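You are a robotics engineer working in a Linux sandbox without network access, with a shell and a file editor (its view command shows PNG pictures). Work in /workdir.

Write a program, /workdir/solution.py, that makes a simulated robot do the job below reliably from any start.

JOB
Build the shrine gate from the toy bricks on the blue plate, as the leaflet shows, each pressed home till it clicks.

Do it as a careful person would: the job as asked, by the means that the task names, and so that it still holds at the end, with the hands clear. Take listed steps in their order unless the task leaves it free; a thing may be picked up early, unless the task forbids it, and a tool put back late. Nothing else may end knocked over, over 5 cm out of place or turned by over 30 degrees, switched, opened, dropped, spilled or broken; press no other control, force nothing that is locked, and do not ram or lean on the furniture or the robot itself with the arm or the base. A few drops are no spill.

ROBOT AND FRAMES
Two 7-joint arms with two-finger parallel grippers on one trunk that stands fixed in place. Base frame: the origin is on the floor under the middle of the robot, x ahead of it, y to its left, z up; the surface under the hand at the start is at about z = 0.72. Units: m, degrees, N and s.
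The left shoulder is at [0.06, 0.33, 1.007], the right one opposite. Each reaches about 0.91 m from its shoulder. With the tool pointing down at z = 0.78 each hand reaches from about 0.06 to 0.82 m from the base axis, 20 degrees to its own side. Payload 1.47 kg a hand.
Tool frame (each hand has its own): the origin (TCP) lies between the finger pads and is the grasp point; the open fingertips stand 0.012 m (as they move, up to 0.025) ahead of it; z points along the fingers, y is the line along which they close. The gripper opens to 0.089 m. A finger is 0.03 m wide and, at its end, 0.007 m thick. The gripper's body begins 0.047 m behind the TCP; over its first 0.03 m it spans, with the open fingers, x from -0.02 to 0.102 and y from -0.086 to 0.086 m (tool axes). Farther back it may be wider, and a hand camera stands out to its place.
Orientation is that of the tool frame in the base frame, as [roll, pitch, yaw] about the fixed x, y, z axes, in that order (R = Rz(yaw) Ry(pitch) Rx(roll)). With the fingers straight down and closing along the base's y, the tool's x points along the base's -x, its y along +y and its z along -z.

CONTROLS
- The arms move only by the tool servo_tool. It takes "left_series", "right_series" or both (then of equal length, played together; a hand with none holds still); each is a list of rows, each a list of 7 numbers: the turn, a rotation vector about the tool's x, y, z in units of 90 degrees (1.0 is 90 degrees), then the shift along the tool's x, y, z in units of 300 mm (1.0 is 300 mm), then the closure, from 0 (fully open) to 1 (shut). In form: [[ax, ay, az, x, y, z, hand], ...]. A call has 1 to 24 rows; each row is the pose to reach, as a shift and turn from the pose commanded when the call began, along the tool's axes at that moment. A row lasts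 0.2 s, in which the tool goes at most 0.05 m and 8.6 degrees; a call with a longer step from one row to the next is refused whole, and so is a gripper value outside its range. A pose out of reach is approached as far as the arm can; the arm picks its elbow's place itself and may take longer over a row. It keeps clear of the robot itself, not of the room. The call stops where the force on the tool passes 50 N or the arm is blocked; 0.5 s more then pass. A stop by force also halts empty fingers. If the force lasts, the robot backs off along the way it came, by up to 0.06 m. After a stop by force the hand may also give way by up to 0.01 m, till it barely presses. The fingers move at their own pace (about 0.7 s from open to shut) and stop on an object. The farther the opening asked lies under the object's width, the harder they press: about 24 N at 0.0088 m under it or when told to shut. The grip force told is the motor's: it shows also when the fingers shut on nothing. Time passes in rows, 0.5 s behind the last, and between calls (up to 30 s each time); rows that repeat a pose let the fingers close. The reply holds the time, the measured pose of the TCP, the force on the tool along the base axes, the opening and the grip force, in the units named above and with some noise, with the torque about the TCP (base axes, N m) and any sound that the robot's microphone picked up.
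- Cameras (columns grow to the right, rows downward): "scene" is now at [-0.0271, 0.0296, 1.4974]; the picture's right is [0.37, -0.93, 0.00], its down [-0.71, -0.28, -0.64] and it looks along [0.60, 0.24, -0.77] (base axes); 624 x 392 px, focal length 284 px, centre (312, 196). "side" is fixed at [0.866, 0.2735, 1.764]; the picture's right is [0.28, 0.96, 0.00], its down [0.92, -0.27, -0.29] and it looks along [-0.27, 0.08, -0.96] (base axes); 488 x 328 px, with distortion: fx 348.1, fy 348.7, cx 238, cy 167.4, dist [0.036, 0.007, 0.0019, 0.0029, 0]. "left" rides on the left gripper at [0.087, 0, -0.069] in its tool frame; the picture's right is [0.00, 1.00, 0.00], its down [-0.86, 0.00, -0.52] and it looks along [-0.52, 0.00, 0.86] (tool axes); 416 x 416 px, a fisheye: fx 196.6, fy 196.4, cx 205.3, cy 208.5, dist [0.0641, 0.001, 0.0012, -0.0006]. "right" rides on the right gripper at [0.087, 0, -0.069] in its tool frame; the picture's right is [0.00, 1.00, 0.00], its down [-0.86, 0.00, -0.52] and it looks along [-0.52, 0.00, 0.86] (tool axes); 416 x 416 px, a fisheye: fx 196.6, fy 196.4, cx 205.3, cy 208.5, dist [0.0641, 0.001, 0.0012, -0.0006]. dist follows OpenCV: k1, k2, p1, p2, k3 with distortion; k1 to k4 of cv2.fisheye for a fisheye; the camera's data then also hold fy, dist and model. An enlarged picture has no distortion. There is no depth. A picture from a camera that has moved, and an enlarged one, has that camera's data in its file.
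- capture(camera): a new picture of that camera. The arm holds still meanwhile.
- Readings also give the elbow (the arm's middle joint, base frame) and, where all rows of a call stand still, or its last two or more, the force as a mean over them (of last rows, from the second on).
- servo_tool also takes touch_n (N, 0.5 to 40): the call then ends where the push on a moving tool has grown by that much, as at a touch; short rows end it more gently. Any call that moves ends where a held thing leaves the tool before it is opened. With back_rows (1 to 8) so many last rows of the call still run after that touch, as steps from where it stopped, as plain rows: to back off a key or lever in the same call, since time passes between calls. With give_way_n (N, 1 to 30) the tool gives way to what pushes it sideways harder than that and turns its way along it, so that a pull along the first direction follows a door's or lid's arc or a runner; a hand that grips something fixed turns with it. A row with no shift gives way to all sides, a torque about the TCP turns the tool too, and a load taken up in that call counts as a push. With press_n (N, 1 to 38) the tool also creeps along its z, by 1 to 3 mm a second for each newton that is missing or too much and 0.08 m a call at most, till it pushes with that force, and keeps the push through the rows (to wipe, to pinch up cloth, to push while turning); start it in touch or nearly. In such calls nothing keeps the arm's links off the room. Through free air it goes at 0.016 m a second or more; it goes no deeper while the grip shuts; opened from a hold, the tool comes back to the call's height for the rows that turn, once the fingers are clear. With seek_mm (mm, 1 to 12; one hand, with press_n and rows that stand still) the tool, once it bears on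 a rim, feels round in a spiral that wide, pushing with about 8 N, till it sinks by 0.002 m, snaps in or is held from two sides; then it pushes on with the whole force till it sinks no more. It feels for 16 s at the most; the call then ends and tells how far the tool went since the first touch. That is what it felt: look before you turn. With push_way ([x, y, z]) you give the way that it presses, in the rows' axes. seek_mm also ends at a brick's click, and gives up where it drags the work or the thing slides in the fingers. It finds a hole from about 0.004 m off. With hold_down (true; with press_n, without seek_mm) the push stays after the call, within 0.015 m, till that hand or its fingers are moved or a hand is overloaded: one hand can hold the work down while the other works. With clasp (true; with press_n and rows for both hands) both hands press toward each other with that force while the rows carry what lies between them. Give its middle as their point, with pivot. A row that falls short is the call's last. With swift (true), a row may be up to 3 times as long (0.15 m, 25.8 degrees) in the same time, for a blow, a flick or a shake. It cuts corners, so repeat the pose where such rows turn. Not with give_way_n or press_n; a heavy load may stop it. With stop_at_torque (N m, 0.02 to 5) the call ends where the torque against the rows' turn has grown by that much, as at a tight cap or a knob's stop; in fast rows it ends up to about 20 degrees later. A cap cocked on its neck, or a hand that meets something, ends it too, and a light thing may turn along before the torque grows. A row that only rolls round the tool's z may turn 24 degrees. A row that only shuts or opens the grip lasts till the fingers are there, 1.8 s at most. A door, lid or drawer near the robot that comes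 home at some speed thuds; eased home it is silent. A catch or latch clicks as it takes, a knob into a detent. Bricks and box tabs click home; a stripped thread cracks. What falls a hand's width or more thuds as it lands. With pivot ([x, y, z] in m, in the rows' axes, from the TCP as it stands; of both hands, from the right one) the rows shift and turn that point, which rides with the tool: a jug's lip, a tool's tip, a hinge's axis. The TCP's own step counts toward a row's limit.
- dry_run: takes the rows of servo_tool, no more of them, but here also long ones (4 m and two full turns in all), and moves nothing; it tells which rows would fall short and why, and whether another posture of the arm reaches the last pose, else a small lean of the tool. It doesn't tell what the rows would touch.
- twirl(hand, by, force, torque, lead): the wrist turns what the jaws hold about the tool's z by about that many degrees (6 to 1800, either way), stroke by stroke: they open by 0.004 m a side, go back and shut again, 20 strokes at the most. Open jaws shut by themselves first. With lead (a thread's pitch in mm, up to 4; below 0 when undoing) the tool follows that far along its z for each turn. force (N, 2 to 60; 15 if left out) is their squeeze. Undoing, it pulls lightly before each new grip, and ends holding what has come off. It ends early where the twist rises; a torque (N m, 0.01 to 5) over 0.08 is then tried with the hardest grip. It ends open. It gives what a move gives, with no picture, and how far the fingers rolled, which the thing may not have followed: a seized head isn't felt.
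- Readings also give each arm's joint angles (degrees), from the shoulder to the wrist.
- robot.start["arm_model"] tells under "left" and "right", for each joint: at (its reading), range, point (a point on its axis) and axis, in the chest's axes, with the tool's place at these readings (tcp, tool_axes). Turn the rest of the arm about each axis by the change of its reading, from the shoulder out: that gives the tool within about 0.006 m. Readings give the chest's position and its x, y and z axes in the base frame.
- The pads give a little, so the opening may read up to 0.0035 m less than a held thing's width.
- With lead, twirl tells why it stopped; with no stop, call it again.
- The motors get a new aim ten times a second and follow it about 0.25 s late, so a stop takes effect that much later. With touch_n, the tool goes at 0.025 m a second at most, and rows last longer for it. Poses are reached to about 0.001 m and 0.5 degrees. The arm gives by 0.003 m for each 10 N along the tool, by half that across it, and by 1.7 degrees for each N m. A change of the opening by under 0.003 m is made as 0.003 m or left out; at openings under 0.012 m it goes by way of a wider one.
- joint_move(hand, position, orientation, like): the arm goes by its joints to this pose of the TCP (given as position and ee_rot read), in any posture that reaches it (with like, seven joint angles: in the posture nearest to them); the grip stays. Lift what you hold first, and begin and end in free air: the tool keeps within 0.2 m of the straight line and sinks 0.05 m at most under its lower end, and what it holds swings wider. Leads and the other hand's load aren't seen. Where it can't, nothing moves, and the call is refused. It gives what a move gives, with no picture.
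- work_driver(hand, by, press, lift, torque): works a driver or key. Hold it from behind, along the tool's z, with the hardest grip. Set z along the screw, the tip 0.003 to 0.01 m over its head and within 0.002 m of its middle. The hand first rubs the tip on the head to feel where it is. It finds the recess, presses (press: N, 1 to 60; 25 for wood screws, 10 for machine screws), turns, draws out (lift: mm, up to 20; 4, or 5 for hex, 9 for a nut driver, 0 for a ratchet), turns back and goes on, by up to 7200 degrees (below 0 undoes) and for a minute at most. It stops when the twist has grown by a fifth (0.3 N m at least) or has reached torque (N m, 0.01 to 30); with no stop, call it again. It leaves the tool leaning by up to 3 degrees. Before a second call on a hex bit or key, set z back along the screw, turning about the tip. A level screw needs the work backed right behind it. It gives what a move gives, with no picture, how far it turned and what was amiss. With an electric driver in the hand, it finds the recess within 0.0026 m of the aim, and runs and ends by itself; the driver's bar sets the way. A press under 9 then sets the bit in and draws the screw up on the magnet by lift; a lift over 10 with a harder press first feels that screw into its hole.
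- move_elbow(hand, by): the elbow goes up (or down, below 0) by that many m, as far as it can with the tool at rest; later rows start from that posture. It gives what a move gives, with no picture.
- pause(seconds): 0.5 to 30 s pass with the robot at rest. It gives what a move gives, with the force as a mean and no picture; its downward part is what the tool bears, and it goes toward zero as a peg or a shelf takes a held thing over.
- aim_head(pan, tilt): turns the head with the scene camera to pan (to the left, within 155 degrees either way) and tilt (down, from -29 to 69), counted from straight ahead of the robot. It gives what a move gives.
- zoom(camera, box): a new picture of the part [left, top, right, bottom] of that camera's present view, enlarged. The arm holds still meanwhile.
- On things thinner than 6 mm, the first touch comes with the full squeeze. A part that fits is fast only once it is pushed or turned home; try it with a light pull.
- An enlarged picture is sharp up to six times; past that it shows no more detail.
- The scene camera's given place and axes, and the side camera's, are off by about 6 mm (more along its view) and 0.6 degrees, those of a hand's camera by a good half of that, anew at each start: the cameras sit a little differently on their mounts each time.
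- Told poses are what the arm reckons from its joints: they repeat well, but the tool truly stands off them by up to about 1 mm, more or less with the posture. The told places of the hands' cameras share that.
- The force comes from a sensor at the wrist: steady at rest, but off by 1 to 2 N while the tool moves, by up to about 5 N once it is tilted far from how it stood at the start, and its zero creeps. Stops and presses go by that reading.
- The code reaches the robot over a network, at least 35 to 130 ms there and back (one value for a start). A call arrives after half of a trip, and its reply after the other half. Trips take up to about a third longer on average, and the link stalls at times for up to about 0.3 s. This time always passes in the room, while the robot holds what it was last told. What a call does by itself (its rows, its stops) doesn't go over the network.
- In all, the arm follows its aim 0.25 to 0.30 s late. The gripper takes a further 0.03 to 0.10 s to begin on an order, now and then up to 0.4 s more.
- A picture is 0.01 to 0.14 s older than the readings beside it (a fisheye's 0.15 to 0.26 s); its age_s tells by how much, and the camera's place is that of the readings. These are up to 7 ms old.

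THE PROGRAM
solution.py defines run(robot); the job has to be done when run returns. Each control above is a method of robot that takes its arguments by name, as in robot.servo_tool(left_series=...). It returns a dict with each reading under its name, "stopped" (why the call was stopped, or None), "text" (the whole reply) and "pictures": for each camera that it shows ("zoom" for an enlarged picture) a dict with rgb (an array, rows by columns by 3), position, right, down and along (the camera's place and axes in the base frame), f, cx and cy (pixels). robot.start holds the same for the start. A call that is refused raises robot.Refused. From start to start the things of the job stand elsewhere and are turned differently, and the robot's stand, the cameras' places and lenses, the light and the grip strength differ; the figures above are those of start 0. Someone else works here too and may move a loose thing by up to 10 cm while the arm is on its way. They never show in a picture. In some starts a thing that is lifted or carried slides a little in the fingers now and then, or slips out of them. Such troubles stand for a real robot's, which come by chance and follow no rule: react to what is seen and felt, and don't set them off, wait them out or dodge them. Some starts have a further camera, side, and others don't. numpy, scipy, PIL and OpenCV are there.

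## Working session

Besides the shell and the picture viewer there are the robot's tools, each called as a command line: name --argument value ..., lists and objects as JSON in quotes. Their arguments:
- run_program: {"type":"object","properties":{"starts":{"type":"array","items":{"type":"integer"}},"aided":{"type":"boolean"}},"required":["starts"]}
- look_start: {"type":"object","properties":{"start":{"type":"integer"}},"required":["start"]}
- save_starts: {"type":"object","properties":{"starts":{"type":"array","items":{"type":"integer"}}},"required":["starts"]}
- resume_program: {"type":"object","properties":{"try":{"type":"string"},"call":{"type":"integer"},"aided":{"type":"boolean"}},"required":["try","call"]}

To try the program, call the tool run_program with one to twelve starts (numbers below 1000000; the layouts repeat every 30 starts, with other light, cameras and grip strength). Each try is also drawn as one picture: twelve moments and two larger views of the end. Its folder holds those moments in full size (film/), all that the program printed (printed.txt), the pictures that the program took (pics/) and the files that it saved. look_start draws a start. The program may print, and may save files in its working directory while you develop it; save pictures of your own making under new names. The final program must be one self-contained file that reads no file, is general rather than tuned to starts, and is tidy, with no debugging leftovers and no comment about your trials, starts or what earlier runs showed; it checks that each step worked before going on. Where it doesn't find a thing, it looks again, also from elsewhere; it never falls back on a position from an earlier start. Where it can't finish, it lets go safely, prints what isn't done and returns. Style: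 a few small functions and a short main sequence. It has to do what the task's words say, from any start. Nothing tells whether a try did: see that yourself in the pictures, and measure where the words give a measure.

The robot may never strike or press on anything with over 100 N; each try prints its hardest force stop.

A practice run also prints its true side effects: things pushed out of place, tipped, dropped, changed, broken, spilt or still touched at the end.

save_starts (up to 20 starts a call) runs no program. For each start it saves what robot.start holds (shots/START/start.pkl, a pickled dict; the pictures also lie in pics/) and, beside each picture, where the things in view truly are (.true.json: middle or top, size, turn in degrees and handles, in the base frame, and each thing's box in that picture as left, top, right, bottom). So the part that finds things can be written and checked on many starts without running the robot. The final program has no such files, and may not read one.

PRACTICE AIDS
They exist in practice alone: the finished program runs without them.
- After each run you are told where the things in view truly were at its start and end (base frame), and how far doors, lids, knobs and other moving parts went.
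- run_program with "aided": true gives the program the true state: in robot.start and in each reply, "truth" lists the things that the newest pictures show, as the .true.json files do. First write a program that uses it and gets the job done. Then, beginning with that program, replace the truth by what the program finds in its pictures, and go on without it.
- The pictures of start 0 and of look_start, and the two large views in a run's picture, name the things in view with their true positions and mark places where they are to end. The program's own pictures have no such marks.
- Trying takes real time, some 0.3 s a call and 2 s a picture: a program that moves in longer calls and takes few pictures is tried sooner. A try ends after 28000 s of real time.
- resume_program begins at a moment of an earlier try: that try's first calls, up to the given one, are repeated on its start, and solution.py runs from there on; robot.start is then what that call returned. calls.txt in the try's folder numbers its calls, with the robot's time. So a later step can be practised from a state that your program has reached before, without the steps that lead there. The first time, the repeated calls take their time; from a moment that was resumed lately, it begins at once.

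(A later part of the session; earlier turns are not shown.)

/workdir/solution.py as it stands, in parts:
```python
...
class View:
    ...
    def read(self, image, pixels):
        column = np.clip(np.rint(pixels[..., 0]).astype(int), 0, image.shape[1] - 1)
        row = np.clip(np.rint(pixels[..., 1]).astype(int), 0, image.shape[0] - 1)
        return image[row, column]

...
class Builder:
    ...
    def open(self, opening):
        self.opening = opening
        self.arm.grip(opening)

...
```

```bash
cd /workdir && diff dev/solution_v8.py solution.py
```

```text
478c478
<         self.stopped = reply["stopped"]
---
>         self.stopped, self.time = reply["stopped"], reply["time"]
771c771,772
<         self.base, self.room, self.built, self.loose, self.doubts, self.blocked = None, None, [], [], [], []
---
>         self.base, self.first_place, self.room = None, None, None
>         self.built, self.loose, self.doubts, self.blocked = [], [], [], []
1039,1040c1040,1043
<         slippery = 0 if grasp.piece.standing else 30 * max(0, 0.4 - grasp.purchase)
<         return cost + slippery + landing(grasp.held, grasp.opening)[0]
---
>         purchase = 1 if grasp.piece.standing else grasp.purchase
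>         if purchase < 0.15 * grasp.piece.kind.height / BRICK:
>             return np.inf
>         return cost + 30 * max(0, 0.4 - purchase) + landing(grasp.held, grasp.opening)[0]
1070a1074,1090
> def grasp_of_gate(scene):
>     """The best grasp of the gate by its highest middle piece, or None."""
>     step = max(scene.built, key=lambda step: (step.along == 0, step.seat[2, 3]))
>     options = [(0, grasp) for grasp in building_grasps(Piece(step.kind, scene.base @ step.seat), step)]
>     return cheapest(options, lambda grasp: crowding(scene, grasp.tool, grasp.opening, scene.obstacles()))
> 
> 
> def shift_of_gate(scene, piece):
>     """The shift that takes the gate away from a piece beside it, but not far from its first place; or None."""
>     beside = apply(inv(scene.base), piece.model.points.mean(0))
>     away = scene.base[:3, :2] @ (np.clip(beside, -BASE.size / 2, BASE.size / 2) - beside)[:2]
>     if not 0 < norm(away) < 0.06:
>         return None
>     shift = scene.first_place + 0.035 * away / norm(away) - scene.base[:3, 3]
>     return shift if shift @ away > 0.01 * norm(away) else None
> 
> 
1100a1121
> PATIENCE = 3600
1154a1176
>         self.scene.first_place = self.scene.base[:3, 3]
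1211a1234,1239
>     def reach_down(self, tool):
>         """Feel the way into a grasp. One that turns out to be blocked is not tried again."""
>         if self.arm.approach(tool, touch=4, stride=0.004) and norm(self.arm.tcp[:3, 3] - tool[:3, 3]) > 0.003:
>             self.scene.blocked.append(tool)
>             raise Setback("the hand met something on the way down")
> 
1224,1226c1252
<         if arm.approach(tool, touch=4, stride=0.004) and norm(arm.tcp[:3, 3] - tool[:3, 3]) > 0.003:
<             self.scene.blocked.append(tool)
<             raise Setback("the hand met something on the way down")
---
>         self.reach_down(tool)
1253a1280,1299
>     def make_room(self, piece):
>         """Lift the gate just off the table and set it away from a piece that fell beside it; tell whether it could be done."""
>         arm, scene = self.arm, self.scene
>         shift, grasp = shift_of_gate(scene, piece), scene.built and grasp_of_gate(scene)
>         if shift is None or not grasp:
>             return False
>         self.open(grasp.opening)
>         self.travel(grasp.tool @ pose((0, 0, -0.05)))
>         self.reach_down(grasp.tool)
>         arm.grip(0)
>         with contextlib.suppress(Setback):
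>             arm.move(raised(grasp.tool, 0.004))
>             arm.approach(pose(shift) @ arm.aim, touch=6)
>             arm.approach(raised(arm.aim, -0.005), touch=2, stride=0.001)
>         self.open(grasp.opening)
>         arm.move(raised(arm.aim, 0.05))
>         scene.doubts.append(piece.pose[:3, 3])
>         self.survey(self.overview())
>         return True
> 
1265c1311
<             if not (self.relocate(wanted) or self.relocate(neighbours)):
---
>             if not (self.relocate(wanted) or self.relocate(neighbours) or any(map(self.make_room, wanted))):
1376a1423,1424
>         if self.arm.time > PATIENCE:
>             raise Setback("the work makes no headway")
```

```bash
cd /workdir && cp solution.py dev/solution_v9.py && rm -rf dev/src_v9 && cp -r src dev/src_v9 && python3 - <<'E'
import ast,re,collections
s=open('solution.py').read()
t=ast.parse(s)
names=set()
for n in ast.walk(t):
    if isinstance(n,(ast.FunctionDef,ast.ClassDef)): names.add(n.name)
for n in t.body:
    if isinstance(n,ast.Assign):
        for x in n.targets:
            for y in ast.walk(x):
                if isinstance(y,ast.Name): names.add(y.id)
    if isinstance(n,(ast.Import,ast.ImportFrom)):
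        for a in n.names: names.add((a.asname or a.name).split('.')[0])
for n in sorted(names):
    if len(re.findall(r'\b'+n+r'\b',s))<2: print('unused',n)
E
sed -n 1110,1466p solution.py
```

```text
unused __add__
unused run
    heights = height(first, middle), height(middle, last)
    for polar, least in ((first, heights[0]), (middle, max(heights)), (last, heights[1])):
        polar[2] = max(polar[2], least)
        polar[0] -= max(0, span_of(from_polar(polar)) - STRETCHED + 0.002)
    stops = map(from_polar, (first, middle, last) if norm(2 * middle - first - last) > 0.004 else (first, last))
    return [stop for stop in stops if min(norm(stop - start), norm(stop - end)) > 0.004]

# ---------------------------------------------------------------- the job

LOOKOUTS = (((0.58, 24, 1.03), (0.58, 0, 1.03), (0.58, -24, 1.03)), ((0.52, 33, 1.07), (0.6, 7, 1.0), (0.52, -31, 1.07)))
ASIDE = level(0.28, 0.6, TABLE)
PATIENCE = 3600


class Builder:
    def __init__(self, robot):
        self.robot, self.arm, self.scene = robot, Arm(robot, "left"), Scene()
        self.eye, self.held, self.opening, self.lookouts = Eye(robot, self.arm), None, FULL_OPENING, LOOKOUTS
        self.awkward, self.leaflet_home = [], None

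    def get_ready(self):
        """Take the right arm out of the way and lift the left hand over the leaflet."""
        right = Arm(self.robot, "right")
        right.move(raised(right.tcp, 1.08 - right.tcp[2, 3]))
        polar = to_polar(right.aim, right.shoulder)
        right.move(from_polar(np.r_[polar[0], -6 * DEG, polar[2:]], right.shoulder))
        self.arm.move(raised(self.arm.tcp, 1.1 - self.arm.tcp[2, 3]))
        self.arm.move(from_polar((0.52, 15 * DEG, 1.1, 90 * DEG * np.sign(to_polar(self.arm.tcp)[3]), 0, 0)))

    def travel(self, target):
        """Go to a pose over everything on the table."""
        self.arm.unflip()
        if self.scene.base is not None:
            load = (hand(self.opening) + self.held.model if self.held else hand(self.opening)).points[::3]
            for stop in route(self.scene, self.arm.aim, target, load):
                self.arm.swing(stop)
        self.arm.swing(target, settle=3)

    def overview(self, place=None):
        """Wide pictures from three lookouts, and enlarged ones of the table or of one place."""
        views = []
        for radius, bearing, height in self.lookouts[0][::1 if azimuth(self.arm.tcp[:3, 3]) > 0 else -1]:
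            self.travel(from_polar((radius, bearing * DEG, height, 0, 0, -12 * DEG)))
            if self.arm.closure:
                self.open(FULL_OPENING)
            area = (grid((0.46, 0.8), 0.33 + 0.5 * bearing * DEG + spread(0.18, 0.18), [TABLE]) if place is None
                    else place + grid((-0.09, 0.09), (-0.09, 0.09), [0]))
            views += [self.eye.wide(), self.eye.look_at(area, 0)]
        return views

    def calibrate(self):
        """Look at the base plate from far and near to learn how the camera really sits; then find the pieces."""
        views = self.overview()
        self.scene.find_base(views, 0)
        sightings, base = views[1::2], self.scene.base
        for swivel in (-70 * DEG, 70 * DEG):
            tool = from_polar((min(0.66, norm(base[:2, 3] - SHOULDER[:2])), azimuth(base[:3, 3]), 0.85, swivel, 0, 0))
            self.arm.swing(tool, settle=3)
            sightings.append(self.eye.look_at(apply(base, BASE.model.points)))
        fits = [(view, *match_freely([view], BASE.model, base)) for view in sightings]
        good = [(view, fit) for view, score, fit in fits if score > SURE]
        if len(good) < 3 or self.eye.calibrate(good, base) > 1.2:
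            raise Setback("the pictures of the base plate do not agree")
        for view in views:
            view.pose = view.told @ self.eye.mount
        self.survey(views)
        self.scene.first_place = self.scene.base[:3, 3]

    def survey(self, views):
        """Find the base plate and the standing pieces, then look closely at whatever else has a missing piece's colour."""
        scene = self.scene
        scene.find_base(views)
        scene.find_pieces(views)
        for colour in COLOURS[2:6]:
            while kinds := [kind for kind in LOOSE_KINDS if kind.colour == colour and scene.lacking(kind)]:
                place = scene.trace_of(views[::2], colour)
                if place is None or not scene.add_stray(self.overview(place), kinds):
                    break
        self.awkward = [piece for piece in scene.loose if not piece.standing or shut_out(scene, piece)]

    def carry_leaflet(self, start, end):
        """Pinch the leaflet's card at its top edge, lift it over the bricks and set it down."""
        arm = self.arm
        grip = min((CARD_TOP @ level(0, 0, -0.02, yaw) @ DOWN for yaw in (-np.pi / 2, np.pi / 2)),
                   key=lambda grip: abs(to_polar(start @ grip)[3]) + abs(to_polar(end @ grip)[3]))
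        arm.move(raised(arm.aim, 1.1 - arm.aim[2, 3]))
        arm.swing(start @ grip @ pose((0, 0, -0.08)))
        arm.approach(start @ grip, touch=3, stride=0.004)
        arm.grip(0)
        with contextlib.suppress(Setback):
            arm.move(raised(arm.aim, 0.04))
            arm.move(raised(end @ grip, 0.05))
        arm.approach(raised(arm.aim, -0.06), touch=3, stride=0.003)
        self.open(FULL_OPENING)
        arm.move(arm.aim @ pose((0, 0, -0.08)))

    def stand_leaflet(self, end):
        """Move the leaflet till a look shows it at that pose. Keep in mind where it stood at first."""
        for _ in range(4):
            start = find_leaflet(self.overview()[::2])
            if norm(start[:3, 3] - end[:3, 3]) < 0.025 and abs(yaw_of(inv(start) @ end)) < 10 * DEG:
                return
            if self.leaflet_home is None:
                self.leaflet_home = level(*start[:2, 3], TABLE, yaw_of(start))
            self.carry_leaflet(start, end)
        raise Setback("the leaflet does not stay where it is put")

    def uncover(self):
        """Pieces that a second look does not show either may lie under the leaflet, so stand that aside."""
        if any(map(self.scene.lacking, LOOSE_KINDS)):
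            self.recover()
        if any(map(self.scene.lacking, LOOSE_KINDS)):
            self.stand_leaflet(ASIDE)
            self.survey(self.overview())

    def open(self, opening):
        self.opening = opening
        self.arm.grip(opening)

    def check_hold(self):
        if self.arm.width < 0.004:
            name, self.held = self.held.kind.name, None
            raise Setback(f"the {name} is not in the fingers")

    def reach_down(self, tool):
        """Feel the way into a grasp. One that turns out to be blocked is not tried again."""
        if self.arm.approach(tool, touch=4, stride=0.004) and norm(self.arm.tcp[:3, 3] - tool[:3, 3]) > 0.003:
            self.scene.blocked.append(tool)
            raise Setback("the hand met something on the way down")

    def pick(self, grasp):
        """Look at the piece from close by, take it and lift it."""
        arm, piece, stand = self.arm, grasp.piece, level(*grasp.piece.pose[:2, 3], TABLE)
        self.open(grasp.opening)
        self.travel(grasp.tool @ pose((0, 0, -0.05)))
        view = self.eye.look_at(piece.model.points, 25).behind(self.scene.solids_near(piece.pose[:3, 3], but=piece))
        score, found = match_closely([view], piece.model.at(inv(stand)), stand, 0.006, spread(4 * DEG, 4 * DEG))
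        if score < (LIKELY if not piece.standing else SURE if self.scene.doubted(piece) else CERTAIN):
            self.scene.doubts.append(piece.pose[:3, 3])
            raise Setback(f"the {piece.kind.name} is not where it was seen")
        tool = found @ inv(stand) @ grasp.tool
        arm.move(tool @ pose((0, 0, -0.03)))
        self.reach_down(tool)
        short = raised(tool, arm.tcp[2, 3] - tool[2, 3])
        arm.grip(0)
        self.scene.loose.remove(piece)
        self.held = Piece(piece.kind, inv(short) @ tool @ grasp.held.pose)
        arm.move(raised(arm.aim, 0.05))
        self.check_hold()

    def put_down(self):
        arm, held = self.arm, self.held
        tool = free_spot(self.scene, held, self.opening, arm.aim)
        self.travel(raised(tool, 0.035))
        self.check_hold()
        arm.approach(raised(tool, -0.003), touch=3.5)
        self.scene.loose.append(Piece(held.kind, arm.tcp @ held.pose).levelled())
        self.held = None
        self.open(self.opening)
        arm.move(arm.aim @ pose((0, 0, -0.05)))

    def relocate(self, pieces):
        """Stand one of these pieces in a better place; tell whether any of them could be gripped."""
        if grasp := grasp_to_fetch(self.scene, pieces):
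            self.pick(grasp)
            self.put_down()
            if not grasp.piece.standing:
                self.survey(self.overview())
        return bool(grasp)

    def make_room(self, piece):
        """Lift the gate just off the table and set it away from a piece that fell beside it; tell whether it could be done."""
        arm, scene = self.arm, self.scene
        shift, grasp = shift_of_gate(scene, piece), scene.built and grasp_of_gate(scene)
        if shift is None or not grasp:
            return False
        self.open(grasp.opening)
        self.travel(grasp.tool @ pose((0, 0, -0.05)))
        self.reach_down(grasp.tool)
        arm.grip(0)
        with contextlib.suppress(Setback):
            arm.move(raised(grasp.tool, 0.004))
            arm.approach(pose(shift) @ arm.aim, touch=6)
            arm.approach(raised(arm.aim, -0.005), touch=2, stride=0.001)
        self.open(grasp.opening)
        arm.move(raised(arm.aim, 0.05))
        scene.doubts.append(piece.pose[:3, 3])
        self.survey(self.overview())
        return True

    def fetch(self, step):
        """Get a piece for this step into the hand. First stand up what has fallen, and move what is too far or hemmed in."""
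        scene = self.scene
        for _ in range(14):
            if self.relocate([piece for piece in scene.loose if piece in self.awkward]):
                continue
            wanted = [piece for piece in scene.loose if piece.kind is step.kind]
            if grasp := grasp_to_build(scene, wanted, step):
                return self.pick(grasp)
            neighbours = [piece for piece in scene.loose if piece not in wanted and any(
                clearance(other.pose, other.kind.model.solids, piece.model.points) < 0.025 for other in wanted)]
            if not (self.relocate(wanted) or self.relocate(neighbours) or any(map(self.make_room, wanted))):
                break
        raise Setback(f"no {step.kind.name} is in sight that can be gripped")

    def seating_pose(self, step):
        """The tool's pose that seats the held piece, the way round that keeps the fingers off its neighbour."""
        seat, count = self.scene.base @ step.seat, step.kind.symmetry
        tools = [seat @ level(0, 0, 0, 2 * np.pi * turn / count) @ inv(self.held.pose) for turn in range(count)]
        return min((tool for tool in tools if abs(tool[:3, 0] @ seat[:3, 0]) > 0.7), key=lambda tool:
                   abs(to_polar(tool)[3] - to_polar(self.arm.aim)[3]) - 3000 * step.beside * (inv(seat) @ tool)[0, 3])

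    def sight(self, step, subjects, reach, sink=0.0):
        """Measure where the gate stands and where the piece is in the fingers, in a picture of it with each subject."""
        scene, model, tool = self.scene, self.held.model, self.arm.tcp
        self.check_hold()
        views = [self.eye.look_at(np.r_[apply(tool, model.points), apply(scene.base, subject.points)], 20)
                 for subject in subjects]
        seen_tool = scene.follow_base([view.behind(model.at(tool).solids) for view in views], step.seat, reach) @ tool
        score, found = match_in_hand(views, model, seen_tool, sink)
        if score < LIKELY:
            raise Setback(f"the {step.kind.name} does not sit in the fingers as it should")
        self.held.pose = inv(seen_tool) @ found @ self.held.pose

    def feel_height(self, step):
        """Rest the held piece on top of the studs, a little beside its seat, to feel how it sits along the fingers."""
        arm, seat = self.arm, self.scene.base @ step.seat
        tool = pose(seat[:3, :3] @ (0.002 * step.beside, 0.003, STUD)) @ self.seating_pose(step)
        arm.move(raised(tool, 0.025))
        arm.approach(raised(tool, -0.003), touch=3, stride=0.0015)
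        start = arm.aim
        arm.push(start, 5)
        rise = arm.tcp[2, 3] - tool[2, 3]
        arm.move(raised(start, 0.005))
        self.check_hold()
        if abs(rise) > 0.0035:
            raise Setback(f"the {step.kind.name} did not meet the studs of its seat")
        self.held.pose = pose((0, 0, rise)) @ self.held.pose
        arm.move(pose(seat[:3, :3] @ (0.001 * step.beside, 0, 0.009)) @ self.seating_pose(step), settle=2)

    def press_on(self, step, nudge=0.0, jam=np.inf):
        """Lower the held piece onto its seat and press. Where it only rests on the studs, lift it again and tell False."""
        arm, tool = self.arm, self.seating_pose(step) @ pose((nudge, 0, 0))
        arm.move(raised(tool, 0.007))
        arm.approach(raised(tool, -0.002), touch=2, stride=0.001)
        self.check_hold()
        if arm.press(tool[2, 3], 31, jam):
            return True
        self.held.pose = pose((0, 0, arm.tcp[2, 3] - tool[2, 3] - STUD)) @ self.held.pose
        arm.move(raised(arm.aim, 0.004), settle=2)
        return False

    def set_on(self, step):
        """Press the held piece onto its studs, aiming anew after each miss.

        Once it has been pressed the gate may hang on it, so it is then never carried off again.
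        """
        self.travel(raised(self.seating_pose(step), 0.045))
        self.sight(step, [self.scene.gate], reach=0.008, sink=0.008)
        self.feel_height(step)
        for misses, nudge in enumerate((0, 0, 0.0007, -0.0007, 0.0013, -0.0013)):
            try:
                self.sight(step, [self.scene.gate, step.kind.model.at(step.seat)], reach=0.002)
            except Setback:
                if misses and self.held:
                    break
                raise
            if self.press_on(step, nudge, jam=0.0038):
                return
        self.press_on(step)

    def tamp(self, step):
        """Press on the piece's top with the shut fingertips till it clicks; tell whether it is home.

        While it stands high, its ends are pressed in turn; once it is down but has not clicked, its corners.
        """
        arm, kind, seat, home = self.arm, step.kind, self.scene.base @ step.seat, False
        yaw = yaw_of(seat) + np.pi * (seat[:3, 0] @ arm.aim[:3, 0] < 0)
        arm.grip(0)
        for share, side in ((0, 0), (-1, 1), (1, 1), (-1, -1), (1, -1), (0, 1), (0, -1)):
            along = -0.008 if kind.sloped else share * (kind.length - kind.width) / 3
            top = level(*apply(seat, (along, 0.009 * side * home, kind.size[2] + tip_length(0))), yaw) @ DOWN
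            self.travel(raised(top, 0.022))
            arm.approach(raised(top, -0.003), touch=2, stride=0.0015)
            arm.press(top[2, 3], 39)
            home = abs(arm.tcp[2, 3] - top[2, 3]) < 0.002
            arm.move(raised(top, 0.022))
            if home and arm.clicked:
                break
        return home

    def build_in(self, step):
        """Put in one piece. It is home when it clicks, or is felt to be down; a slope, as low upside down, has to click."""
        arm, scene = self.arm, self.scene
        if (piece := scene.on_seat(step)) and self.tamp(step):
            scene.loose.remove(piece)
        else:
            self.fetch(step)
            arm.clicked = False
            self.set_on(step)
            self.held = None
            self.open(self.opening)
            arm.move(raised(arm.aim, 0.045))
            home = arm.clicked or self.tamp(step)
            if not home or step.kind.sloped and not arm.clicked:
                raise Setback(f"the {step.kind.name} has not clicked home")
        scene.built.append(step)
        arm.clicked = False

    def recover(self):
        """Empty the hand and look at the table anew, from other places than the last time."""
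        if self.arm.knocks > 2:
            raise Setback("something keeps blocking the arm")
        if self.arm.time > PATIENCE:
            raise Setback("the work makes no headway")
        self.lookouts = self.lookouts[::-1]
        if self.held and self.arm.width > 0.004:
            self.put_down()
        self.held = None
        self.survey(self.overview())

    def withdraw(self):
        """Leave the leaflet where it was, and the hand empty and well above the work."""
        with contextlib.suppress(Setback):
            if self.held:
                self.put_down()
            if self.leaflet_home is not None:
                persist(functools.partial(self.stand_leaflet, self.leaflet_home), self.recover, 3)
        with contextlib.suppress(Setback):
            self.travel(from_polar((0.58, 0, 1.05, to_polar(self.arm.aim)[3], 0, 0)))


def persist(action, remedy, tries):
    """Do something; after a setback apply the remedy and do it again."""
    for attempt in range(tries):
        try:
            if attempt:
                remedy()
            return action()
        except Setback as setback:
            print(f"Setback: {setback}.")
    raise Setback(f"gave up after {tries} tries")


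def run(robot):
    builder = Builder(robot)
    try:
        builder.get_ready()
        persist(builder.calibrate, builder.recover, 3)
        persist(builder.uncover, builder.recover, 3)
        for step in LEAFLET:
            persist(functools.partial(builder.build_in, step), builder.recover, 10)
        print("The shrine gate is built.")
    except Setback as setback:
        left = ", ".join(step.kind.name for step in LEAFLET if step not in builder.scene.built)
        print(f"Not done ({setback}). Still to be built in: {left}.")
    builder.withdraw()
```

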